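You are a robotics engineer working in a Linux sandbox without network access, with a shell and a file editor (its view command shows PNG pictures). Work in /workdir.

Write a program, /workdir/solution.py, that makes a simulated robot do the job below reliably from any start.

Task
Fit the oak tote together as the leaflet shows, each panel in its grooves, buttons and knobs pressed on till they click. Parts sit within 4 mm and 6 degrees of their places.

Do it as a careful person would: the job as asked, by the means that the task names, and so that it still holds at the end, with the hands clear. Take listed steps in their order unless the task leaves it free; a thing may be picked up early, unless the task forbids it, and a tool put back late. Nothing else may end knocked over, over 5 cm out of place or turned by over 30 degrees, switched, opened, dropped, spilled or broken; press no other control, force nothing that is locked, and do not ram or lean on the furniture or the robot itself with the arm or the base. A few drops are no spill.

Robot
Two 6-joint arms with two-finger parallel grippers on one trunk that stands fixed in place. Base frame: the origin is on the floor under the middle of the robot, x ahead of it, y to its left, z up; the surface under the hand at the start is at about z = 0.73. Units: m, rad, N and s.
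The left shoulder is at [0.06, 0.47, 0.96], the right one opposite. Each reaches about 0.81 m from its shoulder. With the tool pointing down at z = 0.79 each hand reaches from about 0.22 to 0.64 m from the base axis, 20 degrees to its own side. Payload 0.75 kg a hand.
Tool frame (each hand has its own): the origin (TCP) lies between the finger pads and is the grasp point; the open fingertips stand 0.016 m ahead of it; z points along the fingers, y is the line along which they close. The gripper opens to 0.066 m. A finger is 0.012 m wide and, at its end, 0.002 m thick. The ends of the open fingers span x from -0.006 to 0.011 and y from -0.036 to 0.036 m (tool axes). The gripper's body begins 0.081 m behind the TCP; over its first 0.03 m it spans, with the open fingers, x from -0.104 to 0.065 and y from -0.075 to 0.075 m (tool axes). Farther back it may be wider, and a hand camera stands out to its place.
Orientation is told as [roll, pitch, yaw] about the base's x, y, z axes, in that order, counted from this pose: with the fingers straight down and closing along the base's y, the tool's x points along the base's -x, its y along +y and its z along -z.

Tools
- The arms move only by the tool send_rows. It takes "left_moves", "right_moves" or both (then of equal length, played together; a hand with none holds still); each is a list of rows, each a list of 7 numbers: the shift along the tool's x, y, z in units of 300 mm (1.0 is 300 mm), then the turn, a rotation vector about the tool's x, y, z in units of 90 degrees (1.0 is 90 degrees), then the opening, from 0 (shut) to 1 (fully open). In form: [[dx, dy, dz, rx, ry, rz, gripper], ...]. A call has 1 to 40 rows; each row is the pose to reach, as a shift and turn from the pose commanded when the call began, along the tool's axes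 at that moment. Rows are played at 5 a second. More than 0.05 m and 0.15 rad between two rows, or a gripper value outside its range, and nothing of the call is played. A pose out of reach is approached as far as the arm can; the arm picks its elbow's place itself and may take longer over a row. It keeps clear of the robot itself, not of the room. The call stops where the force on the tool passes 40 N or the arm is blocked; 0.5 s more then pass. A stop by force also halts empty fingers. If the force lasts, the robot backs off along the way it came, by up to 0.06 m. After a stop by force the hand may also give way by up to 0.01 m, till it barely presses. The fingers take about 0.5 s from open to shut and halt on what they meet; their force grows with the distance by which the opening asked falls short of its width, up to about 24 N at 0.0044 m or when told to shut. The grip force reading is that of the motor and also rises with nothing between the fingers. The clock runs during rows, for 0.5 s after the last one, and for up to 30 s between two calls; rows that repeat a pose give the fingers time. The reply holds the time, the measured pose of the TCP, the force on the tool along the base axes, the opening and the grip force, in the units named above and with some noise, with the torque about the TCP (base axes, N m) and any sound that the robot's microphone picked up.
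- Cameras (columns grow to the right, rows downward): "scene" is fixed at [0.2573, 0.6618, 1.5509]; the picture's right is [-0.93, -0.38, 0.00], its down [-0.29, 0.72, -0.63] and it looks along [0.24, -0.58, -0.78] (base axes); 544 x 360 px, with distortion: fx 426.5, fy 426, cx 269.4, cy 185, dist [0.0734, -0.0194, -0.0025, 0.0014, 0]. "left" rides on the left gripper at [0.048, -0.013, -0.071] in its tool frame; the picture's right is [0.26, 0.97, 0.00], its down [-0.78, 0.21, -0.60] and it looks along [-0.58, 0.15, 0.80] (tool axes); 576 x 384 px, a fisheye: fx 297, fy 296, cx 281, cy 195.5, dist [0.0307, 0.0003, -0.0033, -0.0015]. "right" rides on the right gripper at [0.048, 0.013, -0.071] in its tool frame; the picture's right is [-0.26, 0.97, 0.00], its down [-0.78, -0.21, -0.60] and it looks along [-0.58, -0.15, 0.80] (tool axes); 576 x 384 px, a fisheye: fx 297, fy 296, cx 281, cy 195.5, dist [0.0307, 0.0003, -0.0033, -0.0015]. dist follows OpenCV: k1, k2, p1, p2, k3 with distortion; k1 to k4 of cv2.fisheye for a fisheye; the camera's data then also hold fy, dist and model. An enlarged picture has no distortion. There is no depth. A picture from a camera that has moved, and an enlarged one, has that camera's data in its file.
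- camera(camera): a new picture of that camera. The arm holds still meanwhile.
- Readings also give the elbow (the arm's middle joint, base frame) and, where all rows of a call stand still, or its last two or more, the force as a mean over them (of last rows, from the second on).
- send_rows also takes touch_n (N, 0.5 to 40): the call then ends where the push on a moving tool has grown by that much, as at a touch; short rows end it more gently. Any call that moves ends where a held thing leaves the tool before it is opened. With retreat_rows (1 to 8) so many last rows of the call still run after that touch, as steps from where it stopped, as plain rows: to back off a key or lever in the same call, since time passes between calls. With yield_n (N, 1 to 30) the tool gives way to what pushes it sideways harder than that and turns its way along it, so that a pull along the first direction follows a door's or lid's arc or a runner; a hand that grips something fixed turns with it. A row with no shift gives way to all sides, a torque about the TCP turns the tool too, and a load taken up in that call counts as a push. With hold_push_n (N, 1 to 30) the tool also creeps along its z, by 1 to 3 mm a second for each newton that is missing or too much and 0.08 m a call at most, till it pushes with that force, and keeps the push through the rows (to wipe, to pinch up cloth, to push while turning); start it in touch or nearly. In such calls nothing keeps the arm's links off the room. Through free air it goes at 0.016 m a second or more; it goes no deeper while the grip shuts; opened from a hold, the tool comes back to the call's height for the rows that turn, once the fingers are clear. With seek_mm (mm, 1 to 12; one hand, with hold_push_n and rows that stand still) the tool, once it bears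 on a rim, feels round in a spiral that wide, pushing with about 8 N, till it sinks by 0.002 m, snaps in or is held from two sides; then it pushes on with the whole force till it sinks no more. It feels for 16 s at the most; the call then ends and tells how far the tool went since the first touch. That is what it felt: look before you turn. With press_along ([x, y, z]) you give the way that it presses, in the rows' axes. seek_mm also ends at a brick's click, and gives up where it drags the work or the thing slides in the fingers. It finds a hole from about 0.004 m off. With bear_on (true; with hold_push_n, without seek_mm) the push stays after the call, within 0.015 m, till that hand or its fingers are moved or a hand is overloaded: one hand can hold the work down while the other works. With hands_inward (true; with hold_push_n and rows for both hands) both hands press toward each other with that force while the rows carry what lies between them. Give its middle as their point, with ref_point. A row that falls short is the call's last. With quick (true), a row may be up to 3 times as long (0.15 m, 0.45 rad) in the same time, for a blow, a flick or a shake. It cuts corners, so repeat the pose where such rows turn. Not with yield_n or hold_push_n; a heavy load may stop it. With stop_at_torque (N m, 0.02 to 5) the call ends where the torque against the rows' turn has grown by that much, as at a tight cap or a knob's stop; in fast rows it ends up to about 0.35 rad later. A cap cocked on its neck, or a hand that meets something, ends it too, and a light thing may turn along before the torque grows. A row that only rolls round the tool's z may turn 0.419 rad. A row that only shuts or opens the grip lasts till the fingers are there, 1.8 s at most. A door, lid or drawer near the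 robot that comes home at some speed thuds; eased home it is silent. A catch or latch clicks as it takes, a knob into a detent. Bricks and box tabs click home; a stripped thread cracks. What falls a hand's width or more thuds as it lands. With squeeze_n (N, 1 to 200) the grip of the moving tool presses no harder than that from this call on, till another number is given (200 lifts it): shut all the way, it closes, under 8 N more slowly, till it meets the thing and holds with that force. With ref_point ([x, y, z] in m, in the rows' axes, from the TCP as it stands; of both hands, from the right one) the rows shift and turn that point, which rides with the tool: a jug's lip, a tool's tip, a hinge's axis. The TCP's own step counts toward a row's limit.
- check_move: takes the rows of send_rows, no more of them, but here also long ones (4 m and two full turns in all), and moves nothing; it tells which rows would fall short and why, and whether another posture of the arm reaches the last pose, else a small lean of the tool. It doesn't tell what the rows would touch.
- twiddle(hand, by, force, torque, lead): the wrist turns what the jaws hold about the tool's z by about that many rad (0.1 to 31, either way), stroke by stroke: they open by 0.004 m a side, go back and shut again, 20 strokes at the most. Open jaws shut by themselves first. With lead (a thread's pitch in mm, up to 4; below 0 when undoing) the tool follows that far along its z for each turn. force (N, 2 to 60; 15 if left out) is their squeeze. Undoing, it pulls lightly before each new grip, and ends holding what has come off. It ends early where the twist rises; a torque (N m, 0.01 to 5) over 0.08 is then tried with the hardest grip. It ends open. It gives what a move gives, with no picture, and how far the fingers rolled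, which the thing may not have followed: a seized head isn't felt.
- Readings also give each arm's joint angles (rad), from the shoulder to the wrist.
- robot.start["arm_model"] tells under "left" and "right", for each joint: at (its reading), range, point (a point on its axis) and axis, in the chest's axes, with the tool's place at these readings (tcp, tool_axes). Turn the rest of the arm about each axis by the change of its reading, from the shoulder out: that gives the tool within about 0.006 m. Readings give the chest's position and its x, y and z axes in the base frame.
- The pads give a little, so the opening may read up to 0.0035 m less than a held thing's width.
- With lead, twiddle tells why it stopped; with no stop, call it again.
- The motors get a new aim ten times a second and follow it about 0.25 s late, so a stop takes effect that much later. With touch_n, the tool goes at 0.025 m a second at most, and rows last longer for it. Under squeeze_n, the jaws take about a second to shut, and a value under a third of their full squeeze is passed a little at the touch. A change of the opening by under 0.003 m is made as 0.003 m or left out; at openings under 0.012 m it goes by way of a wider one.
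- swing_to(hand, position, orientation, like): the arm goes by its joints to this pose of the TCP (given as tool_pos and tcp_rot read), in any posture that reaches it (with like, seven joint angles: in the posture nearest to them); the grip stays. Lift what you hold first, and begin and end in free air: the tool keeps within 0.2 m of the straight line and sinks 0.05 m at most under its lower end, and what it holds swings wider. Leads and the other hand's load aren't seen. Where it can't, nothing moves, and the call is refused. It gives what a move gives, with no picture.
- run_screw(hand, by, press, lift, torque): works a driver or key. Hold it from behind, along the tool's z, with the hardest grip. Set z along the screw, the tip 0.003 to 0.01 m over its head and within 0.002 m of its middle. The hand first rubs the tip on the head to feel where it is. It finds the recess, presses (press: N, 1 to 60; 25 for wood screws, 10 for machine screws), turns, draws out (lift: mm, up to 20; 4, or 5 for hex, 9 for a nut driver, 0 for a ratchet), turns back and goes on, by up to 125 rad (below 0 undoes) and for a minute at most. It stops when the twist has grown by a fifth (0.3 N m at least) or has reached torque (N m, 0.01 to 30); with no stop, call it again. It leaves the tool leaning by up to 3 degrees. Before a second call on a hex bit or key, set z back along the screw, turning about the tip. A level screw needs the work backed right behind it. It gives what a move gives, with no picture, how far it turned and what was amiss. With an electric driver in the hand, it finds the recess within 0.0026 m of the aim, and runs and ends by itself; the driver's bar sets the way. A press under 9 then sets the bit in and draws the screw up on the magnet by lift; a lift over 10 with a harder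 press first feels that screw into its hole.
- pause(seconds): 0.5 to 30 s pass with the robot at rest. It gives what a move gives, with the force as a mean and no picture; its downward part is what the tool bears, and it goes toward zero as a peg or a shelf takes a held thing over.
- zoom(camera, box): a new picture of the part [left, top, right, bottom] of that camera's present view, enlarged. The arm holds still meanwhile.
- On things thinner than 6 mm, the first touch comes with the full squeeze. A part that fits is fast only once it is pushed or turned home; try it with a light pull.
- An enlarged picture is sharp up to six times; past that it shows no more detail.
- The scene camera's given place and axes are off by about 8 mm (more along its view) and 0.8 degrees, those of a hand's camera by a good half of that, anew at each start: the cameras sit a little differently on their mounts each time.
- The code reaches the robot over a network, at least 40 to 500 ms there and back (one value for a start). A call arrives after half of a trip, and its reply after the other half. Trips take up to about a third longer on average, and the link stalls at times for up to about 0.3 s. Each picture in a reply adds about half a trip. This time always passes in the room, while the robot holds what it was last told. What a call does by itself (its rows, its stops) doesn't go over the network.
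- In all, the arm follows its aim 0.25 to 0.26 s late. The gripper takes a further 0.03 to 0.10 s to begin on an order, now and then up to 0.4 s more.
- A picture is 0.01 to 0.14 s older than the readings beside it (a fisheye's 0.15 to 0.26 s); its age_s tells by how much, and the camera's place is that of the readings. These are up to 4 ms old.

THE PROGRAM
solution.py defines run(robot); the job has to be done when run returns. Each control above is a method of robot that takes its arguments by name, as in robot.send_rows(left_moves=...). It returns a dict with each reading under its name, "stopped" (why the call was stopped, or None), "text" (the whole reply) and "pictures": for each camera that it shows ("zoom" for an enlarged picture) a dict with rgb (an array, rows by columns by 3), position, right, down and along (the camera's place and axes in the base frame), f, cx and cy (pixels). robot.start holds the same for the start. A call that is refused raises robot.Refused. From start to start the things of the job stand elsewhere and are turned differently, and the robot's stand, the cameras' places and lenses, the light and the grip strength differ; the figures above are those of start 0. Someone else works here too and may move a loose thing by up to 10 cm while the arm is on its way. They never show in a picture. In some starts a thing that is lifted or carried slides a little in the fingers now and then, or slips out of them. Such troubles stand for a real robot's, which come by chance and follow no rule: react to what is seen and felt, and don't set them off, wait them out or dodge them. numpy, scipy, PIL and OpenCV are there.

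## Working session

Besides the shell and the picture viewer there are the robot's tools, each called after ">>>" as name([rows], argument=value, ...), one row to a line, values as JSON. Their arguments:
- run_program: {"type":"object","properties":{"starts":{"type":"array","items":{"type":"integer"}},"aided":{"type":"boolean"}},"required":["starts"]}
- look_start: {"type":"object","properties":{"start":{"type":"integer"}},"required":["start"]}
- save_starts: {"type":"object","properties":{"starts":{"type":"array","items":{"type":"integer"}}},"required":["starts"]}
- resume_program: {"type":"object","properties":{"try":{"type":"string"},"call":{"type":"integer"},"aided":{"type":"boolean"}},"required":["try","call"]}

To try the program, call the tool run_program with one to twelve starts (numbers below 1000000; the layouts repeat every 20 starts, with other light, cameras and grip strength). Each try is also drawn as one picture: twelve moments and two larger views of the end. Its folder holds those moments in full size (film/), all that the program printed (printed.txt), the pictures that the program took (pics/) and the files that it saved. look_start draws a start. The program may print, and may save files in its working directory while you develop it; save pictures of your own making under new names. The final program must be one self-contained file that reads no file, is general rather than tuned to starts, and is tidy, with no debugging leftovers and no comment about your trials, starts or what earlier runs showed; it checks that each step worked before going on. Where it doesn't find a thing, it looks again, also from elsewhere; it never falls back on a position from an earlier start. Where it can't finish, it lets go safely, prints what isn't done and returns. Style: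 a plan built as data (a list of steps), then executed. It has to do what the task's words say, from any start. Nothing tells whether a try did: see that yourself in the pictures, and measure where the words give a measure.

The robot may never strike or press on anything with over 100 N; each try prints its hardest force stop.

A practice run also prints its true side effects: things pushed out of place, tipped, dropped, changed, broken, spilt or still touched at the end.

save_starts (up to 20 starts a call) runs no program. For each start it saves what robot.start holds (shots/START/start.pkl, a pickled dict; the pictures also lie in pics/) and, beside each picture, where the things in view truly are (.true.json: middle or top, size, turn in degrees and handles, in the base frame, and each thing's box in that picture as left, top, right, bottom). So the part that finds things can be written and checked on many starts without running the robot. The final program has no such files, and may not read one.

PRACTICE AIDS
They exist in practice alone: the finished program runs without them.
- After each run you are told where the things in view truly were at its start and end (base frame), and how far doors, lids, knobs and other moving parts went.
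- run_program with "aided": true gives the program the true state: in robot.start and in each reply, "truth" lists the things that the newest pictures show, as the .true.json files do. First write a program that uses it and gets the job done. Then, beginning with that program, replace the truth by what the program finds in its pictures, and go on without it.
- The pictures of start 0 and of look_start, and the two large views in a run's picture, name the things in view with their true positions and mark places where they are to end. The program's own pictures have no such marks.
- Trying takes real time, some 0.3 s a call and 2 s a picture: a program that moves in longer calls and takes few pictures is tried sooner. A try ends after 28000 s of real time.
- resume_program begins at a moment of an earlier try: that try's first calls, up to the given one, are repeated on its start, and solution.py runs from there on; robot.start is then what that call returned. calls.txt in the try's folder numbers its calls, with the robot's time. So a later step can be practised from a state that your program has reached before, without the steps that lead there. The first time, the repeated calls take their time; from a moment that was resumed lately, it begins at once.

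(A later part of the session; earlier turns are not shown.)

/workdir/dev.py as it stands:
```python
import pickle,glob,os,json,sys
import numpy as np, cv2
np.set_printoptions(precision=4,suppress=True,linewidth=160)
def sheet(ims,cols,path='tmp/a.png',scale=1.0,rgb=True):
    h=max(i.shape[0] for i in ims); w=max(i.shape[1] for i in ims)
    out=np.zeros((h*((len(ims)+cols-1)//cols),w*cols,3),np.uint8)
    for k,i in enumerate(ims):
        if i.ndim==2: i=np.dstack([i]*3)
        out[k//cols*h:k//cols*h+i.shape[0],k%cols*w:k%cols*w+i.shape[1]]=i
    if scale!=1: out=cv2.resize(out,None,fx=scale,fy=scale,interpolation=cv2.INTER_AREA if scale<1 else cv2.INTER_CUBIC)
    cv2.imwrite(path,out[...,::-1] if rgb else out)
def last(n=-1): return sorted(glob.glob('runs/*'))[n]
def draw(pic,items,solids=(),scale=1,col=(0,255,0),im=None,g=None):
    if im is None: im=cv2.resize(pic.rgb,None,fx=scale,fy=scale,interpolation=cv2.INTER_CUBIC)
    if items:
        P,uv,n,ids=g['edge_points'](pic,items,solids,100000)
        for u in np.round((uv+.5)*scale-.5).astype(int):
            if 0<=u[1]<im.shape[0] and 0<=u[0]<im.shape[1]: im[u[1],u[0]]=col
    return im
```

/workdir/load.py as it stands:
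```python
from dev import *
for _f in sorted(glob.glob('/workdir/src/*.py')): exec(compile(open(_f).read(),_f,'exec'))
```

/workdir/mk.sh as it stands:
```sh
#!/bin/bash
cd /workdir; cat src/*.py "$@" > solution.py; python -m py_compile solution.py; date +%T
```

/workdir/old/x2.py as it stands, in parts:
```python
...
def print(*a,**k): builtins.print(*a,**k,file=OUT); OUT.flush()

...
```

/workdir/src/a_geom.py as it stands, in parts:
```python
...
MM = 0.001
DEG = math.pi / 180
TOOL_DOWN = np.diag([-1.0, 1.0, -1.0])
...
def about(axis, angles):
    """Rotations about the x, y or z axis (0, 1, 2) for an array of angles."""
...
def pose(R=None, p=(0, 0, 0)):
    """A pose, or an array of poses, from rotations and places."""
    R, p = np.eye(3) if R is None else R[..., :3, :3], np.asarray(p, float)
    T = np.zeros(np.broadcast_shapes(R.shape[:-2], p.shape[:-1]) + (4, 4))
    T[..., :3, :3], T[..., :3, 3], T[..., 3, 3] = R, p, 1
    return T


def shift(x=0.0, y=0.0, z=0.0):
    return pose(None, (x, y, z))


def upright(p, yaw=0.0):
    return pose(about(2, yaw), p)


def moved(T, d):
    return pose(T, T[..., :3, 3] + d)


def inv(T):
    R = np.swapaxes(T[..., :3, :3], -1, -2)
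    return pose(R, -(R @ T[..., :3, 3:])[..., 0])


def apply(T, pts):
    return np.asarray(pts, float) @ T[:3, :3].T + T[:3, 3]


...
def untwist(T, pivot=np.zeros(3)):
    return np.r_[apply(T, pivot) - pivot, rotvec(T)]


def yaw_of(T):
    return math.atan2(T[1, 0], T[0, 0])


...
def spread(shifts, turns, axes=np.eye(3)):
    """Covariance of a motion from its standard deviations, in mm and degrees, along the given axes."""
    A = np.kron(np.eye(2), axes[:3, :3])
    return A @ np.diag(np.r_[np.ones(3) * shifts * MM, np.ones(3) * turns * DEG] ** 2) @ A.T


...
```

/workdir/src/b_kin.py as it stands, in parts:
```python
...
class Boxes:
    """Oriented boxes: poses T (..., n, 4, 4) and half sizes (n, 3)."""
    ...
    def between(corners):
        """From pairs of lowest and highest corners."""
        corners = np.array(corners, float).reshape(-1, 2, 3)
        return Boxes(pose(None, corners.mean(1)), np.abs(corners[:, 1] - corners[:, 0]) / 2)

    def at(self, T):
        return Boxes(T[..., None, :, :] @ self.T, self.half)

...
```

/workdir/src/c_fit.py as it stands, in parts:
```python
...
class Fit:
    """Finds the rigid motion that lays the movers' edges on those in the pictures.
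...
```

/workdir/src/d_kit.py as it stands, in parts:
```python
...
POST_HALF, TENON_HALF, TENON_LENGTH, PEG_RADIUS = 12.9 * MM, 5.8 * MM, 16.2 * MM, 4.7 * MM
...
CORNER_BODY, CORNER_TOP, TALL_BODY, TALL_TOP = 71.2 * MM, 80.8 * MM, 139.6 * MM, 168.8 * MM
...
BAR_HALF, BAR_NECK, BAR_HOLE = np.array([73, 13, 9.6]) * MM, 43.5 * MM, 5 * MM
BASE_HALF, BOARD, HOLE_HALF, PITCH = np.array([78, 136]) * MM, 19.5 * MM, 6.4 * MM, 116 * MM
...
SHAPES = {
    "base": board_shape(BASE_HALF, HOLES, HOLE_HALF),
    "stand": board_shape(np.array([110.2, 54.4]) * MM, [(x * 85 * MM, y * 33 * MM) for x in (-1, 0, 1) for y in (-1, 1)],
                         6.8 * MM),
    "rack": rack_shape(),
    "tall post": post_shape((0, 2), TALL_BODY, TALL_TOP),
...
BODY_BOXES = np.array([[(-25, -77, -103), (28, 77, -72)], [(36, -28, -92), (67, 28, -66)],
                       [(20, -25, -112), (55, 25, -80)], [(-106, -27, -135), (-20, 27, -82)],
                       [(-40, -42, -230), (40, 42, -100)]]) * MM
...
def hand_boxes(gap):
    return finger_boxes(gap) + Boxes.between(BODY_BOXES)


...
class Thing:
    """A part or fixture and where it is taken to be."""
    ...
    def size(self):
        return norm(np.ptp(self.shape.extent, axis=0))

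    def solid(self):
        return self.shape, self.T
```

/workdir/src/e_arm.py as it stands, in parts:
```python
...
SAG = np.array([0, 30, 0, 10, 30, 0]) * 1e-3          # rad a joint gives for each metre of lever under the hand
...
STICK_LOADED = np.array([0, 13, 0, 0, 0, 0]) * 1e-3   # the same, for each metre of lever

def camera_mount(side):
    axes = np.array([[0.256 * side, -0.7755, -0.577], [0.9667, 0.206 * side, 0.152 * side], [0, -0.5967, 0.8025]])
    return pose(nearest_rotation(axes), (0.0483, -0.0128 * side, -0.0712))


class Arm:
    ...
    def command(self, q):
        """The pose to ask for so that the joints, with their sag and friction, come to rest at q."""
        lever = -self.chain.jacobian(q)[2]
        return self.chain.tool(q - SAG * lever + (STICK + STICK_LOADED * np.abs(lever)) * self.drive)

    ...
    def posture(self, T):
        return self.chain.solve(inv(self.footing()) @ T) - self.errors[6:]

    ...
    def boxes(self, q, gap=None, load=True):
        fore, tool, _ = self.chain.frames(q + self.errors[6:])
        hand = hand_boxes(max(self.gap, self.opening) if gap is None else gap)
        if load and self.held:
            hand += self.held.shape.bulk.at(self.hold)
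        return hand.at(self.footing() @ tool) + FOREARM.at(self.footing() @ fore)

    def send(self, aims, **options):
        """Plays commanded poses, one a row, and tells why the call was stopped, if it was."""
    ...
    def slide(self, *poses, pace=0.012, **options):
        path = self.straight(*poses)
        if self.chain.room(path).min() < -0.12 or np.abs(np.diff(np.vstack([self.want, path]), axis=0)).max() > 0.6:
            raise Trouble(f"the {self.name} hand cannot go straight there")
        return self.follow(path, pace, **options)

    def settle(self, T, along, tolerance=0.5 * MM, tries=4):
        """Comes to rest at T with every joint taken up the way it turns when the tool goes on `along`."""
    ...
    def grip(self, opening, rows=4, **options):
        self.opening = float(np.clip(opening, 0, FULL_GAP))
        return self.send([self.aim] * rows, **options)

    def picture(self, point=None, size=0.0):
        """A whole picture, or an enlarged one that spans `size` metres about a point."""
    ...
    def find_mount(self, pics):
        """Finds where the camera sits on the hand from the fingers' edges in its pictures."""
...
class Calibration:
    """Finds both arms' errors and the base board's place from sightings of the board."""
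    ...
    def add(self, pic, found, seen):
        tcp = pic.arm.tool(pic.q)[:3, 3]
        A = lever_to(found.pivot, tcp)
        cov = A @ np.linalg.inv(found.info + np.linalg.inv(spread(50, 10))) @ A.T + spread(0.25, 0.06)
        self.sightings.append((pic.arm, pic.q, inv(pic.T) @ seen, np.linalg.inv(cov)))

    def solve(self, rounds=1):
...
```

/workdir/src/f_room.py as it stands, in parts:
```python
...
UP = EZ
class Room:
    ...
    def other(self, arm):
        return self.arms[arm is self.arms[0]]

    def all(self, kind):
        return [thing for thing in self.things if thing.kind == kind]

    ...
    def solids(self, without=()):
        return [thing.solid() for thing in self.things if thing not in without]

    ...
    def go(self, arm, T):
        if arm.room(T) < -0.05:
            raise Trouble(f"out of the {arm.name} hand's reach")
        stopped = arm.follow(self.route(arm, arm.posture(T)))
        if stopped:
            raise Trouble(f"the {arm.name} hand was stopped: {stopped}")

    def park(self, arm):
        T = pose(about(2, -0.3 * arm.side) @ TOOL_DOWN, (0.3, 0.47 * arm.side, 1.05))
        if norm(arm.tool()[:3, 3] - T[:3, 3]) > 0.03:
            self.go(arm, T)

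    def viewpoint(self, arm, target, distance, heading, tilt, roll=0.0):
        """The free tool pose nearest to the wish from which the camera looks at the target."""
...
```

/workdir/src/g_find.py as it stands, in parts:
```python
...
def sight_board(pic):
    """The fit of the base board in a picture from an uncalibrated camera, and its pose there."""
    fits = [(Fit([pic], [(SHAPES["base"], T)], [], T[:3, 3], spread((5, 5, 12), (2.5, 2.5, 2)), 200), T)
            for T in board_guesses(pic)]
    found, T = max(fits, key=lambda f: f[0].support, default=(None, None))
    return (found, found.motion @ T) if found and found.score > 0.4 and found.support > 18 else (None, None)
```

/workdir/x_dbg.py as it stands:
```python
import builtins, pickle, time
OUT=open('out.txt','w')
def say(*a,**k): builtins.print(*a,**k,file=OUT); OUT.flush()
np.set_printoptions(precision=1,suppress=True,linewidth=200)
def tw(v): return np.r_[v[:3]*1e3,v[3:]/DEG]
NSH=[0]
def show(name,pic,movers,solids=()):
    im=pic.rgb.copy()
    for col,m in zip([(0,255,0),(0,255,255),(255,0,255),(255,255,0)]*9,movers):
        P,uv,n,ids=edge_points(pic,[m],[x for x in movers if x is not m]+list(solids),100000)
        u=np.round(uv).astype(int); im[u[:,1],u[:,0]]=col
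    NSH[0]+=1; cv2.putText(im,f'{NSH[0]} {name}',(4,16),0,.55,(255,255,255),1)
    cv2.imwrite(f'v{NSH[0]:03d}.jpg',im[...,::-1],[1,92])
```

View /workdir/tmp/a.png

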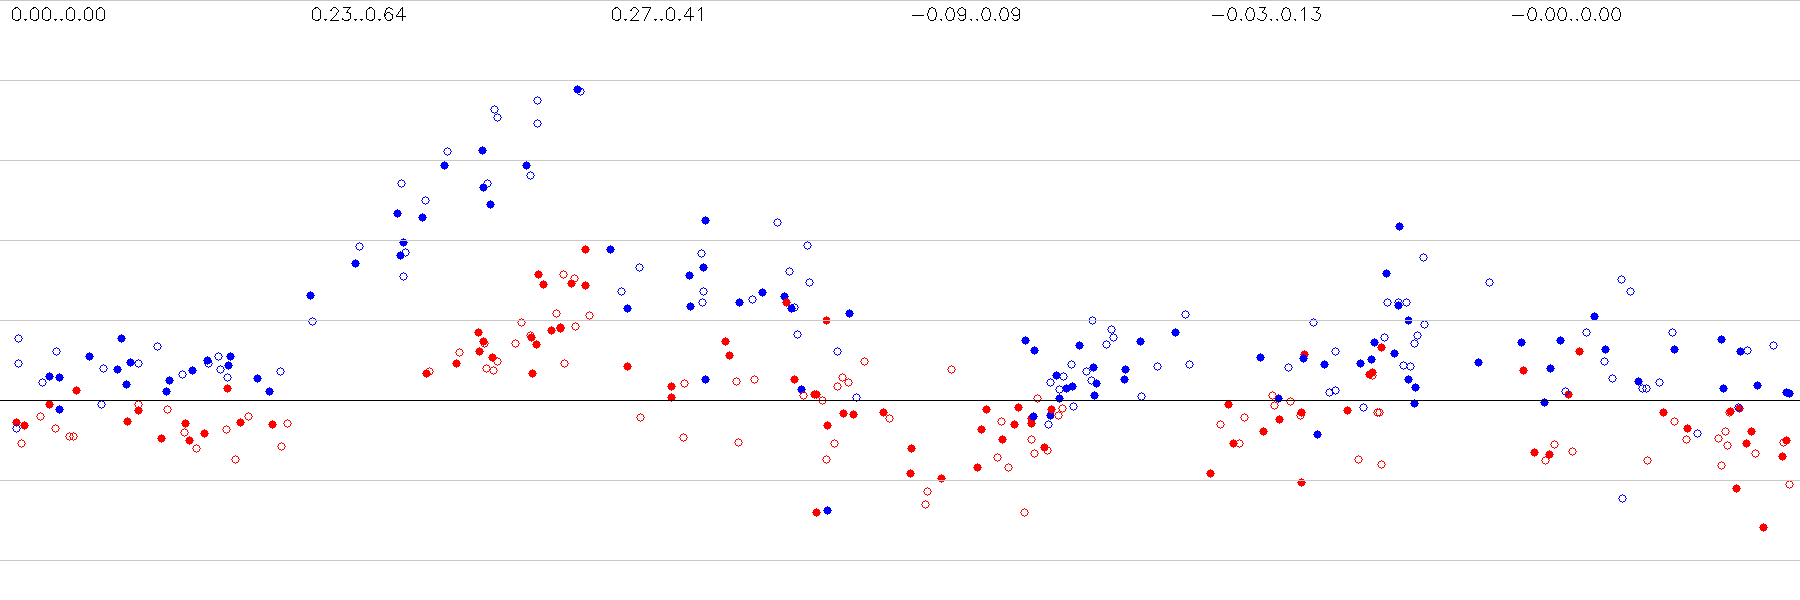

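```bash
cd /workdir && python - <<'E'
s=open('src/e_arm.py').read()
a=s.index('SAG = '); b=s.index('def camera_mount')
s=s[:a]+'''SAG = np.array([[0, -9, 5, 0, 0, 0], [0, 55, 0, 0, 50, 0]]) * 1e-3      # rad a joint gives: fixed, per metre of lever
STICK = np.array([[3, 6, 5.5, 4, 3.5, 4], [0, 11, 0, 0, 0, 0]]) * 1e-3   # rad it trails its command, likewise


'''+s[b:]
s=s.replace("q - SAG * lever + (STICK + STICK_LOADED * np.abs(lever)) * self.drive","q - SAG[0] - SAG[1] * lever + (STICK[0] + STICK[1] * np.abs(lever)) * self.drive")
open('src/e_arm.py','w').write(s)
E
cat > src/h_plan.py <<'E'


# --------------------------------------------------------------------------------------
# Choosing grasps: which hand picks a part up, whether it is passed on, and which hand fits it
# --------------------------------------------------------------------------------------
PINCH = np.array([3, 0, 7]) * MM   # the middle of the pads' touch, in the tool's frame
STANDOFF = 45 * MM
NEVER = 1e3
TILTS = (-45, -30, -15, 0, 15, 25, 35, 45, 55, 65, 90, 115, 140)


def grasp(point, heading, tilt, roll=0):
    R = about(0, roll * DEG) @ about(2, heading * DEG) @ about(1, -tilt * DEG) @ TOOL_DOWN
    return pose(R, np.array(point) * MM - R @ PINCH)


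def backed(T, distance):
    return T @ shift(z=-distance)


class Handling:
    """The grasps of one kind of part, as tool poses in its frame, with what each costs when fitting the part."""

    def __init__(self, kind, grasps, width, slack, lift, travel, turns):
        self.width, self.opening, self.lift, self.travel = width * MM, (width + 2 * slack) * MM, lift * MM, travel * MM
        self.turns = upright((0, 0, 0), np.arange(turns) * 2 * math.pi / turns)
        G, costs = (np.array(x) for x in zip(*grasps))
        fits = Boxes.between(BODY_BOXES).at(G).gap(SHAPES[kind].bulk) > 6 * MM
        self.G, self.costs = G[fits], costs[fits]
        self.partners = {}

    def beside(self, G):
        """Which grasps the other hand can take, and be left with, while one hand holds by G."""
        key = np.round(G, 4).tobytes()
        if key not in self.partners:
            open_hand, shut_hand = hand_boxes(self.opening), hand_boxes(self.width)
            giver = shut_hand.at(G) + open_hand.at(G)
            gaps = open_hand.at(np.array([backed(self.G, d) for d in (0, 0.02, STANDOFF)])).gap(giver, 0.01).min(0)
            leaving = open_hand.at(backed(G, 0.02)) + open_hand.at(backed(G, STANDOFF))
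            self.partners[key] = np.minimum(gaps, shut_hand.at(self.G).gap(leaving, 0.01))
        return self.partners[key]


def post_grasps(heights):
    return [(grasp((0, 0, h), a, t), h / 60 + (abs(t - 25) / 40) ** 2 + (t < 0))
            for a in (0, 90, 180, 270) for t in TILTS for h in heights]


def cap_grasps(height):
    return [(grasp((0, 0, height), a, t), (abs(t - 15) / 35) ** 2)
            for a in range(0, 360, 15) for t in (-20, 0, 10, 20, 30, 40, 50)]


HANDLING = {
    "tall post": Handling("tall post", post_grasps((30, 65, 95, 122)), 26, 10, 30, 30, 2),
    "corner post": Handling("corner post", post_grasps((14, 35, 55)), 26, 10, 30, 30, 1),
    "panel": Handling("panel", [(grasp((x, 0, z), a, t), abs(x) / 40 + (abs(t - 15) / 40) ** 2 + (t < 0))
                                for a in (0, 180) for t in TILTS for x in (-28, -14, 0, 14, 28) for z in (-15, 16)],
                      6, 9, 45, 80, 2),
    "bar": Handling("bar", [(grasp((x, 0, 0), a, t, roll), abs(x) / 30 + (abs(t - 15) / 40) ** 2 + (t < 0))
                            for a in (0, 180) for t in TILTS[:-2] for x in (-58, -25, 0, 25, 58)
                            for roll in (0, 90, 180, 270)], 26, 10, 25, 40, 2),
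    "button": Handling("button", cap_grasps(11.5), 32, 9, 25, 22, 24),
    "knob": Handling("knob", cap_grasps(15), 26, 9, 25, 22, 24),
}
MEETING_TURNS = pose(Rotation.random(900, random_state=0).as_matrix())
MEETING_POINTS = [(x, y, z) for x in (0.32, 0.4) for y in (-0.1, 0, 0.1) for z in (0.98, 1.05)]


class Planner:
    def __init__(self, room):
        self.room = room

    def access(self, arm, thing, tools, rise, margin=2 * MM, spare=0.03):
        """Cost of working with the tool at each of these poses: coming in open, and going up by `rise` shut."""
        how, costs = HANDLING[thing.kind], np.full(len(tools), NEVER)
        q = arm.posture(np.array([tools, backed(tools, STANDOFF / 2), backed(tools, STANDOFF),
                                  moved(tools, UP * rise / 2), moved(tools, UP * rise)]))
        room = arm.chain.room(q).min(0)
        ok = (room > spare) & (np.ptp(q, axis=0).max(-1) < 0.9)
        if ok.any():
            obstacles = self.room.obstacles(without=[thing])
            gap = np.minimum(arm.boxes(q[:3, ok], how.opening, False).gap(obstacles, 0.012).min(0),
                             arm.boxes(q[3:, ok], how.width, False).gap(obstacles, 0.012).min(0))
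            costs[ok] = np.where(gap > margin, (1 - gap / 0.012) ** 2 + 2 * np.maximum(1 - room[ok] / 0.3, 0) ** 2, NEVER)
        return costs

    def picks(self, arm, thing):
        how = HANDLING[thing.kind]
        return self.access(arm, thing, thing.T @ how.G, how.lift, 0.0)

    def fits(self, arm, thing, targets):
        """For each grasp, the least cost of fitting the part at one of the targets, and which that is."""
        how = HANDLING[thing.kind]
        tools = (targets[:, None] @ how.G).reshape(-1, 4, 4)
        costs = self.access(arm, thing, tools, how.travel).reshape(len(targets), -1) + how.costs
        return costs.min(0), costs.argmin(0)

    def meeting(self, giver, thing, given, taken):
        """The part's pose in the air at which the other hand can take it over, or None."""
        taker, how = self.room.other(giver), HANDLING[thing.kind]
        middle = (given[:3, 3] + taken[:3, 3]) / 2
        T = np.concatenate([pose(MEETING_TURNS, p - MEETING_TURNS[:, :3, :3] @ middle) for p in MEETING_POINTS])
        cost, postures = np.zeros(len(T)), []
        for arm, G in ((giver, given), (taker, taken)):
            q = arm.posture(np.array([T @ G, backed(T @ G, STANDOFF)]))
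            room = arm.chain.room(q).min(0)
            cost += np.where((room > 0.12) & (np.abs(q[1] - q[0]).max(1) < 0.6), 0, NEVER)
            cost += 0.15 * (q[0, :, 3] ** 2 + q[0, :, 5] ** 2) + 3 * np.maximum(0.5 - room, 0)
            postures.append(q)
        obstacles = self.room.obstacles(without=[thing])
        for k in np.argsort(cost)[:25]:
            if cost[k] >= NEVER:
                break
            a, b = giver.boxes(postures[0][:, k], how.opening, False), taker.boxes(postures[1][:, k], how.opening, False)
            if min(x.gap(obstacles).min() for x in (a, b, thing.shape.bulk.at(T[k]))) > 0.025:
                return T[k]
        return None
E
cat > src/i_hands.py <<'E'


# --------------------------------------------------------------------------------------
# Looking closely, picking up and letting go
# --------------------------------------------------------------------------------------
class Hands:
    def __init__(self, room):
        self.room = room

    def locate(self, things, pics, cov, pivot=None, guesses=60):
        """Fits things that move as one to the pictures, without changing where they are taken to be."""
        pivot = things[0].middle() if pivot is None else pivot
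        return Fit(pics, [thing.solid() for thing in things], self.room.solids(things), pivot, cov, guesses)

    def inspect(self, arm, pics, doubt=1.0):
        """Finds how the held part sits in the hand."""
        tool = arm.tool(pics[-1].q)
        arm.held.T = tool @ arm.hold
        cov = spread((2.5 * doubt, 0.7, 2.5 * doubt), (1.2, 3 * doubt, 1.2), tool)
        found = self.locate([arm.held], pics, cov, apply(tool, PINCH), 100)
        arm.held.T = found.motion @ arm.held.T
        arm.hold = inv(tool) @ arm.held.T
        return found
E
cat > x_com.py <<'E'
KIND={'corner post':'corner post','tall post':'tall post','ply panel':'panel','carrying bar':'bar','red button':'button'}
def calibrate(room):
    cal=None; target=np.array([.48,-.05,.76])
    for arm in room.arms:
        s=arm.side; mine=[]
        room.park(room.other(arm))
        for d,hd,ti,ro in [(.36,-30,20,0),(.33,0,25,25),(.3,-80,35,-20),(.3,-45,45,30),(.3,-10,45,-35)]:
            T=room.viewpoint(arm,target,d,hd*s*DEG,ti*DEG,ro*s*DEG)
            if T is None: continue
            room.go(arm,T); pic=arm.picture(target,.42); mine.append(pic)
            if len(mine)==1: arm.find_mount([pic,arm.picture(apply(arm.tool(),[0,0,0]),.11)])
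            f,seen=sight_board(pic)
            if f:
                if cal is None: base=Thing('base',upright(seen[:3,3],yaw_of(seen))); cal=Calibration(room.arms,base)
                cal.add(pic,f,seen); cal.solve(6); target=base.T[:3,3]
    room.park(room.arms[1])
    return cal
def from_truth(room,cal,start):
    B=cal.base.T; room.things=[cal.base]; d=SHIFT[start%20]; W=B@shift(-.48-d[0],-.01-d[1],-.7587); S=W@shift(*d)
    room.things+=[Thing('stand',S@shift(.435,.258,.7586)),Thing('rack',S@shift(.45,-.23,.7392))]
    for k,x,y,z,a in TRUTH[start%20]:
        off={'corner post':.0485-.0162,'tall post':.0925-.0162,'button':.009}.get(k,0)
        room.things.append(Thing(k,W@upright((x,y,z-off),a*DEG)))
    room.furniture=Boxes.between([[(.2,-1,0),(1.2,1,.73)],[(.95,-1,0),(1.2,1,2)]]).at(W)+Boxes.between([(.2809,-.3874,.7),(.6378,.4085,.7392)]).at(S)
    room.furniture+=Boxes.between([(0,-.25,0),(.02,.25,.3)]).at(S@pose(about(1,25*DEG),(.665,0,.73)))
SHIFT={**{i:(0,0,0) for i in(0,1,9,11,13,14,15)},**{i:(0,-.1,0) for i in(2,8,10)},16:(0,-.15,0),3:(0,-.2,0),18:(0,-.2,0),**{i:(.05,-.05,0) for i in(4,5,6,7,12)},17:(.05,.05,0),19:(.05,-.1,0)}
def targets_of(base,kind):
    B=base.T; p=PITCH/2
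    if kind=='tall post': return [B@upright((x,0,0),math.pi/2) for x in(p,-p)]
    if kind=='corner post': return [B@upright((x*p,y*PITCH,0),a*DEG) for x,y,a in((1,1,180),(1,-1,90),(-1,1,270),(-1,-1,0))]
    if kind=='panel': return [B@upright((x*p,y*p,.0355),math.pi/2) for x in(1,-1) for y in(1,-1)]+[B@upright((0,y*PITCH,.0355),0) for y in(1,-1)]
    if kind=='button': return [B@upright((x*p,y*PITCH,CORNER_BODY),0) for x in(1,-1) for y in(1,-1)]
    if kind=='bar': return [B@upright((0,0,TALL_BODY+BAR_HALF[2]),0)]
    if kind=='knob': return [B@upright((x,0,TALL_BODY+2*BAR_HALF[2]),0) for x in(p,-p)]
def gname(G):
    z=G[:3,2]; return f'p{apply(G,PINCH)*1e3} z{z} t{math.degrees(math.acos(-z[2])):.0f}{"u" if G[2,0]<=1e-6 else "o"}'
E
python - <<'E'
import json,glob
T={}
for i in range(20):
    d={}
    for f in glob.glob(f'/workdir/shots/{i}/pics/*.true.json'):
        j=json.load(open(f))
        if i==0 and 'scene' in f: print(json.dumps(j)[:700])
E
```

```text
{"time_s": 0.0, "things": [{"name": "corner post", "centre": [0.591, 0.397, 0.787], "size": [0.026, 0.026, 0.097], "yaw": -169.0, "tilt": 0, "foot_top_z": [0.739, 0.836], "box": [148, 273, 173, 304]}, {"name": "corner post", "centre": [0.593, 0.229, 0.787], "size": [0.026, 0.026, 0.097], "yaw": 108.0, "tilt": 0, "foot_top_z": [0.739, 0.836], "box": [192, 207, 209, 237]}, {"name": "corner post", "centre": [0.356, 0.16, 0.787], "size": [0.026, 0.026, 0.097], "yaw": -177.0, "tilt": 0, "foot_top_z": [0.739, 0.836], "box": [307, 214, 324, 246]}, {"name": "corner post", "centre": [0.533, 0.177, 0.787], "size": [0.026, 0.026, 0.097], "yaw": -68.0, "tilt": 0, "foot_top_z": [0.739, 0.836], "box": [23
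```

```bash
cd /workdir && export OMP_NUM_THREADS=1 OPENBLAS_NUM_THREADS=1; python - <<'E'
import json,glob
KIND={'corner post':'corner post','tall post':'tall post','ply panel':'panel','carrying bar':'bar','red button':'button'}
T={}
for i in range(20):
    d={}
    for f in glob.glob(f'/workdir/shots/{i}/pics/*.true.json'):
        for t in json.load(open(f))['things']:
            d[(KIND[t['name']],*t['centre'],t['yaw'])]=t['tilt']
    T[i]=list(d)
    print(i,len(d),[(k[0],v) for k,v in d.items() if v],sum(k[0]=='button' for k in d))
open('x_truth.py','w').write('TRUTH='+repr(T)+'\n')
E
cat > t_feas.py <<'E'
from load import *
exec(open('x_truth.py').read()+open('x_com.py').read())
import time,types
np.set_printoptions(precision=0,suppress=True)
for st in map(int,sys.argv[1:]):
    robot=types.SimpleNamespace(start=pickle.load(open(f'shots/{st}/start.pkl','rb')))
    room=Room(robot); d=SHIFT[st]; cal=types.SimpleNamespace(base=Thing('base',shift(.48+d[0],.01+d[1],.7587))); from_truth(room,cal,st)
    pl=Planner(room); room.things=[t for t in room.things if t.kind in('base','stand','rack','panel')]
    print('START',st,d)
    for kind in('tall post','corner post','panel','button','bar','knob'):
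        for T in targets_of(cal.base,kind):
            th=Thing(kind,T); how=HANDLING[kind]; s=''; t0=time.time()
            for arm in room.arms:
                c,w=pl.fits(arm,th,T@how.turns); k=c.argmin(); G=how.turns[w[k]]@how.G[k]; tool=T@G
                s+=f' | {arm.name[0]} {(c<NEVER).sum():3d} '+(f'{c[k]:.1f} p{(apply(tool,PINCH)-T[:3,3])*1e3} az{math.degrees(math.atan2(-tool[1,0],-tool[0,0])):.0f} t{math.degrees(math.asin(-tool[2,0])):.0f}' if c[k]<NEVER else '')
            print(f'{kind:11}',(T[:2,3]-cal.base.T[:2,3])*1e3,s,f'{time.time()-t0:.2f}')
            room.things.append(th)
            if kind=='panel': room.things.remove(room.all('panel')[0])
E
python t_feas.py 0 18 17 19
```

```text
0 16 [('button', 37)] 3
1 16 [('corner post', 76)] 3
2 16 [('corner post', 78)] 3
3 16 [('corner post', 90), ('bar', 90), ('button', 29)] 3
4 16 [] 3
5 16 [('button', 22)] 3
6 16 [('button', 29)] 3
7 16 [('corner post', 90)] 3
8 16 [] 3
9 16 [] 3
10 16 [('corner post', 90), ('button', 24)] 3
11 16 [('bar', 90), ('button', 35)] 3
12 16 [('corner post', 97), ('corner post', 90), ('button', 22)] 3
13 16 [] 3
14 16 [('corner post', 90)] 3
15 16 [('button', 35), ('button', 32), ('button', 34)] 3
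16 16 [('corner post', 90), ('corner post', 63), ('button', 28)] 3
17 16 [('button', 25)] 3
18 16 [('button', 31)] 3
19 16 [('bar', 15), ('button', 24)] 3
START 0 (0, 0, 0)
tall post   [58.  0.]  | l  64 1.7 p[ 0.  0. 65.] az-0 t45 | r  48 2.3 p[ 0.  0. 65.] az90 t45 0.01
tall post   [-58.   0.]  | l  98 1.3 p[ 0. -0. 65.] az-90 t45 | r  98 1.3 p[ 0.  0. 65.] az90 t45 0.02
corner post [ 58. 116.]  | l  58 0.6 p[ 0.  0. 35.] az-0 t25 | r   0  0.01
corner post [  58. -116.]  | l   0  | r  36 0.6 p[ 0.  0. 35.] az-0 t25 0.01
corner post [-58. 116.]  | l  71 0.6 p[ 0.  0. 35.] az-90 t25 | r   0  0.02
corner post [ -58. -116.]  | l   0  | r  56 0.6 p[ 0.  0. 35.] az-0 t25 0.02
panel       [58. 58.]  | l  10 0.6 p[ 0.  0. 16.] az-90 t25 | r   0  0.03
panel       [ 58. -58.]  | l   0  | r  10 1.1 p[ 0.  0. 16.] az90 t25 0.03
panel       [-58.  58.]  | l  12 0.4 p[ 0.  0. 16.] az-90 t25 | r   0  0.07
panel       [-58. -58.]  | l   0  | r  12 0.4 p[ 0.  0. 16.] az90 t25 0.06
panel       [  0. 116.]  | l  42 0.0 p[ 0.  0. 16.] az-0 t15 | r   0  0.04
panel       [   0. -116.]  | l   0  | r  42 0.0 p[ 0.  0. 16.] az-0 t15 0.04
button      [ 58. 116.]  | l 168 0.2 p[ 0.  0. 11.] az-45 t10 | r   0  0.32
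button      [  58. -116.]  | l   0  | r 144 0.2 p[ 0.  0. 12.] az45 t20 0.22
button      [-58. 116.]  | l 168 0.2 p[ 0.  0. 11.] az45 t10 | r  48 1.5 p[ 0.  0. 12.] az30 t40 0.70
button      [ -58. -116.]  | l  72 0.6 p[ 0.  0. 12.] az-60 t30 | r 168 0.2 p[ 0.  0. 11.] az45 t10 0.60
bar         [0. 0.]  | l  74 0.2 p[0. 0. 0.] az-0 t35 | r  64 0.3 p[0. 0. 0.] az-0 t35 0.05
knob        [58.  0.]  | l  72 0.6 p[ 0.  0. 15.] az-15 t40 | r  48 0.6 p[ 0.  0. 15.] az15 t40 0.09
knob        [-58.   0.]  | l 144 0.1 p[ 0.  0. 15.] az0 t20 | r 120 0.2 p[ 0.  0. 15.] az15 t20 0.31
START 18 (0, -0.2, 0)
tall post   [58.  0.]  | l   0  | r 100 1.3 p[ 0.  0. 65.] az90 t45 0.01
tall post   [-58.   0.]  | l   0  | r 100 1.3 p[ 0.  0. 65.] az90 t45 0.01
corner post [ 58. 116.]  | l   0  | r  27 0.6 p[ 0.  0. 35.] az-0 t35 0.00
corner post [  58. -116.]  | l   0  | r  55 0.6 p[ 0.  0. 35.] az90 t25 0.01
corner post [-58. 116.]  | l  22 0.9 p[ 0.  0. 35.] az-90 t35 | r  50 0.6 p[ 0.  0. 35.] az-0 t25 0.01
corner post [ -58. -116.]  | l   0  | r  57 0.6 p[ 0.  0. 35.] az90 t25 0.01
panel       [58. 58.]  | l   0  | r   0  0.02
panel       [ 58. -58.]  | l   0  | r  12 0.4 p[ 0.  0. 16.] az90 t25 0.03
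panel       [-58.  58.]  | l   0  | r  10 0.4 p[ 0.  0. 16.] az-90 t25 0.05
panel       [-58. -58.]  | l   0  | r  12 0.4 p[ 0.  0. 16.] az90 t25 0.04
panel       [  0. 116.]  | l   0  | r  42 0.0 p[ 0.  0. 16.] az-0 t15 0.02
panel       [   0. -116.]  | l   0  | r  42 0.0 p[ 0.  0. 16.] az-0 t15 0.03
button      [ 58. 116.]  | l  48 1.6 p[ 0.  0. 11.] az-60 t50 | r 144 0.2 p[ 0.  0. 12.] az45 t20 0.14
button      [  58. -116.]  | l   0  | r 168 0.2 p[ 0.  0. 11.] az45 t10 0.48
button      [-58. 116.]  | l 120 0.3 p[ 0.  0. 12.] az-60 t30 | r 168 0.2 p[ 0.  0. 12.] az45 t20 0.82
button      [ -58. -116.]  | l   0  | r 168 0.2 p[ 0.  0. 12.] az-45 t20 0.89
bar         [0. 0.]  | l   0  | r 106 0.0 p[0. 0. 0.] az-0 t15 0.07
knob        [58.  0.]  | l   0  | r 168 0.1 p[ 0.  0. 15.] az-0 t10 0.40
knob        [-58.   0.]  | l   0  | r 168 0.1 p[ 0.  0. 15.] az0 t20 0.82
START 17 (0.05, 0.05, 0)
tall post   [58.  0.]  | l  56 1.5 p[ 0.  0. 65.] az-0 t45 | r   0  0.01
tall post   [-58.   0.]  | l  98 1.3 p[ 0.  0. 65.] az-90 t45 | r  50 1.6 p[ 0.  0. 65.] az90 t45 0.03
corner post [ 58. 116.]  | l  48 0.6 p[ 0.  0. 35.] az-0 t25 | r   0  0.01
corner post [  58. -116.]  | l   0  | r  13 1.4 p[ 0.  0. 35.] az-0 t45 0.01
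corner post [-58. 116.]  | l  71 0.6 p[ 0.  0. 35.] az-90 t25 | r   0  0.02
corner post [ -58. -116.]  | l   3 2.7 p[ 0.  0. 55.] az-0 t45 | r  45 0.6 p[ 0.  0. 35.] az-0 t25 0.03
panel       [58. 58.]  | l   6 1.8 p[  0. -14.  16.] az-90 t35 | r   0  0.04
panel       [ 58. -58.]  | l   0  | r   0  0.01
panel       [-58.  58.]  | l  12 0.4 p[ 0.  0. 16.] az-90 t25 | r   0  0.08
panel       [-58. -58.]  | l   0  | r  12 0.5 p[ 0.  0. 16.] az90 t25 0.12
panel       [  0. 116.]  | l  42 0.0 p[ 0.  0. 16.] az-0 t15 | r   0  0.04
panel       [   0. -116.]  | l   0  | r  18 0.4 p[ 0.  0. 16.] az-0 t25 0.02
button      [ 58. 116.]  | l 144 0.2 p[ 0.  0. 12.] az-45 t20 | r   0  0.37
button      [  58. -116.]  | l   0  | r  72 0.4 p[ 0.  0. 12.] az30 t30 0.07
button      [-58. 116.]  | l 168 0.2 p[ 0.  0. 12.] az-45 t20 | r   0  0.46
button      [ -58. -116.]  | l  72 0.4 p[ 0.  0. 12.] az-60 t30 | r 168 0.2 p[ 0.  0. 12.] az45 t20 0.30
bar         [0. 0.]  | l  76 0.1 p[0. 0. 0.] az-0 t25 | r  18 2.2 p[0. 0. 0.] az180 t-0 0.03
knob        [58.  0.]  | l  72 0.6 p[ 0.  0. 15.] az-15 t40 | r   0  0.05
knob        [-58.   0.]  | l 144 0.1 p[ 0.  0. 15.] az-0 t20 | r  72 0.7 p[ 0.  0. 15.] az30 t40 0.21
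START 19 (0.05, -0.1, 0)
tall post   [58.  0.]  | l   0  | r  66 1.3 p[ 0.  0. 65.] az-0 t45 0.00
tall post   [-58.   0.]  | l  28 2.3 p[ 0.  0. 65.] az-90 t55 | r 102 1.3 p[ 0.  0. 65.] az90 t45 0.01
corner post [ 58. 116.]  | l   7 2.4 p[ 0.  0. 55.] az-0 t55 | r   0  0.00
corner post [  58. -116.]  | l   0  | r  45 0.6 p[ 0.  0. 35.] az-0 t25 0.01
corner post [-58. 116.]  | l  50 0.6 p[ 0.  0. 35.] az-90 t25 | r  18 1.4 p[ 0.  0. 35.] az-0 t45 0.01
corner post [ -58. -116.]  | l   0  | r  56 0.6 p[ 0.  0. 35.] az-0 t25 0.01
panel       [58. 58.]  | l   0  | r   0  0.00
panel       [ 58. -58.]  | l   0  | r  10 0.8 p[ 0.  0. 16.] az90 t25 0.01
panel       [-58.  58.]  | l  10 1.3 p[ 0.  0. 16.] az-90 t25 | r   0  0.03
panel       [-58. -58.]  | l   0  | r  12 0.4 p[ 0.  0. 16.] az90 t25 0.03
panel       [  0. 116.]  | l   8 1.4 p[14.  0. 16.] az-0 t35 | r   0  0.02
panel       [   0. -116.]  | l   0  | r  42 0.0 p[ 0.  0. 16.] az-0 t15 0.02
button      [ 58. 116.]  | l  72 0.7 p[ 0.  0. 12.] az-30 t40 | r  24 3.1 p[ 0.  0. 11.] az15 t50 0.06
button      [  58. -116.]  | l   0  | r 144 0.2 p[ 0.  0. 11.] az45 t10 0.20
button      [-58. 116.]  | l 144 0.2 p[ 0.  0. 12.] az-45 t20 | r 120 0.3 p[ 0.  0. 12.] az60 t30 0.30
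button      [ -58. -116.]  | l   0  | r 168 0.2 p[ 0.  0. 12.] az45 t20 0.65
bar         [0. 0.]  | l   4 3.0 p[25.  0.  0.] az15 t0 | r  90 0.1 p[0. 0. 0.] az-0 t25 0.05
knob        [58.  0.]  | l   0  | r  72 0.3 p[ 0.  0. 15.] az15 t30 0.09
knob        [-58.   0.]  | l  48 1.0 p[ 0.  0. 15.] az-45 t40 | r 168 0.1 p[ 0.  0. 15.] az-0 t10 0.28
```

```bash
cd /workdir && cat >> x_com.py <<'E'
def brief(arm):
    r=arm.reply; n=arm.name
    extra=[l for l in r['text'].split('\n') if not l.startswith(('t:','left_','right_','chest','left j','right j'))]
    return f"t{r['t']} F{r[n+'_contact_force']} gap {r[n+'_finger_gap']*1e3:.1f} gf {r[n+'_grip_force']} {extra}"
def xpick(H,arm,thing,G):
    room=H.room; how=HANDLING[thing.kind]; arm.opening=how.opening
    room.go(arm,backed(thing.T@G,STANDOFF))
    pic=arm.picture(thing.middle(),thing.size()*1.3+.02)
    f=H.locate([thing],[pic],spread((3,3,1.5),(.7,.7,3)),guesses=150); thing.T=f.motion@thing.T
    say('pick fit',tw(f.twist),round(f.score,2),round(f.support)); show('pick',pic,[thing.solid()],room.solids([thing]))
    T=thing.T@G; arm.slide(backed(T,.03),backed(T,.012),learn=.8); arm.slide(T,learn=.8)
    say('at',tw(untwist(inv(T)@arm.tool())),brief(arm))
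    arm.grip(0,5); say('shut',tw(untwist(inv(T)@arm.tool())),brief(arm))
    arm.held=thing; arm.hold=inv(arm.tool())@thing.T; arm.hold[1,3]=inv(G)[1,3]
    arm.slide(moved(arm.tool(arm.want),UP*how.lift)); say('lifted',brief(arm))
    xinspect(H,arm,[arm.picture(thing.middle(),thing.size()*1.15)])
def xinspect(H,arm,pics,name='hold',doubt=1.):
    old=arm.hold; f=H.inspect(arm,pics,doubt); say(name,tw(untwist(arm.hold@inv(old),PINCH)),round(f.score,2),round(f.support),'sd',tw(np.sqrt(np.diag(f.cov)))*10)
    if name=='hold': show(name,pics[-1],[arm.held.solid()])
E
cat > x_e1.py <<'E'
def run(robot):
    room=Room(robot); cal=calibrate(room); from_truth(room,cal,0); pl=Planner(room); H=Hands(room); base=cal.base
    arm=room.arms[0]; best=(NEVER,)
    for th in room.all('corner post'):
        p=pl.picks(arm,th)
        for T in targets_of(base,th.kind):
            c=pl.fits(arm,th,T[None])[0]+p; k=c.argmin()
            if c[k]<best[0]: best=(c[k],th,T,HANDLING[th.kind].G[k])
    c,th,goal,G=best; say(c,th.T[:3,3]*1e3,goal[:3,3]*1e3,gname(G))
    xpick(H,arm,th,G)
    tip=shift(z=-TENON_LENGTH)
    def look(name):
        nonlocal goal
        pics=[arm.picture(apply(goal,[0,0,.02]),.2),arm.picture(apply(th.T,[0,0,-.008]),.075)]
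        xinspect(H,arm,pics,'  in hand',.5)
        f=H.locate([base],pics,spread(1.5,.3),goal[:3,3]); seen=f.motion@goal
        say(name,'base',tw(f.twist),round(f.score,2),'tip rel hole',tw(untwist(inv(seen)@th.T@tip)))
        show(name,pics[1],[th.solid(),(base.shape,f.motion@base.T)]); return seen
    def at(seen,dx,dy,z): return seen@shift(dx*MM,dy*MM,z*MM)@inv(tip)@inv(arm.hold)
    room.go(arm,at(goal,0,0,20)); arm.slide(at(goal,0,0,10))
    seen=look('hover')
    for mode,dx,dy in [('p',0,0),('p',1,0),('p',0,1),('p',-1.7,0),('p',0,-1.7),('s',1.5,1.5),('s',-2.5,0),('s',0,2.5)]:
        say('====',mode,dx,dy)
        arm.settle(at(seen,dx,dy,4),-UP,.4*MM); say('settled',tw(untwist(inv(seen)@th.T@tip)),brief(arm))
        if mode=='p':
            for z in(-3,-6):
                arm.slide(at(seen,dx,dy,z),pace=.003,learn=0); say('down',z,tw(untwist(inv(seen)@th.T@tip)),brief(arm))
        else:
            arm.slide(at(seen,dx,dy,0),pace=.003,learn=0); say('down',tw(untwist(inv(seen)@th.T@tip)),brief(arm))
            arm.send([arm.aim]*3,hold_push_n=8,seek_mm=5,press_along=(arm.aim[:3,:3].T@-UP).tolist()); say('seek',tw(untwist(inv(seen)@th.T@tip)),brief(arm))
        look('after')
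        arm.slide(moved(arm.tool(),UP*(.012-(inv(seen)@th.T@tip)[2,3]))); arm.slide(at(seen,0,0,12)); seen=look('hover')
E
./mk.sh x_dbg.py x_truth.py x_com.py x_e1.py
```

```text
23:50:50
```

>>> run_program(starts=[0])

```text
start 0: the program ran to its end; ended at 288 s after 129 calls; force stops 0; side effects: tt corner2 is still touched; picture: runs/010_start0/film.png
truly, at the start (base frame, m): corner post middle [0.591, 0.397, 0.787], turned -169.0 degrees; corner post middle [0.593, 0.229, 0.787], turned 108.0 degrees; corner post middle [0.356, 0.16, 0.787], turned -177.0 degrees; corner post middle [0.533, 0.177, 0.787], turned -68.0 degrees; tall post middle [0.52, 0.225, 0.835], turned -90.0 degrees; tall post middle [0.52, 0.291, 0.835], turned -90.0 degrees; ply panel middle [0.335, -0.23, 0.778], turned -90.0 degrees; ply panel middle [0.381, -0.23, 0.778], turned -90.0 degrees; ply panel middle [0.427, -0.23, 0.778], turned -90.0 degrees; ply panel middle [0.473, -0.23, 0.778], turned -90.0 degrees; ply panel middle [0.519, -0.23, 0.778], turned -90.0 degrees; ply panel middle [0.565, -0.23, 0.778], turned -90.0 degrees; carrying bar middle [0.307, -0.034, 0.749], turned 59.0 degrees; red button middle [0.274, 0.323, 0.746], turned -153.0 degrees; red button middle [0.631, 0.167, 0.748], turned -100.0 degrees; red button middle [0.379, 0.342, 0.748], turned -111.0 degrees
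truly, at the end (base frame, m): corner post middle [0.591, 0.397, 0.787], turned -169.0 degrees; corner post middle [0.593, 0.229, 0.787], turned 108.0 degrees; corner post middle [0.421, 0.124, 0.827], turned -91.0 degrees; corner post middle [0.533, 0.177, 0.787], turned -68.0 degrees; tall post middle [0.52, 0.225, 0.835], turned -90.0 degrees; tall post middle [0.52, 0.291, 0.835], turned -90.0 degrees; ply panel middle [0.335, -0.23, 0.778], turned -90.0 degrees; ply panel middle [0.381, -0.23, 0.778], turned -90.0 degrees; ply panel middle [0.427, -0.23, 0.778], turned -90.0 degrees; ply panel middle [0.473, -0.23, 0.778], turned -90.0 degrees; ply panel middle [0.519, -0.23, 0.778], turned -90.0 degrees; ply panel middle [0.565, -0.23, 0.778], turned -90.0 degrees; carrying bar middle [0.307, -0.034, 0.749], turned 59.0 degrees; red button middle [0.273, 0.323, 0.745], turned -153.0 degrees; red button middle [0.631, 0.167, 0.748], turned -100.0 degrees; red button middle [0.379, 0.342, 0.748], turned -111.0 degrees
```

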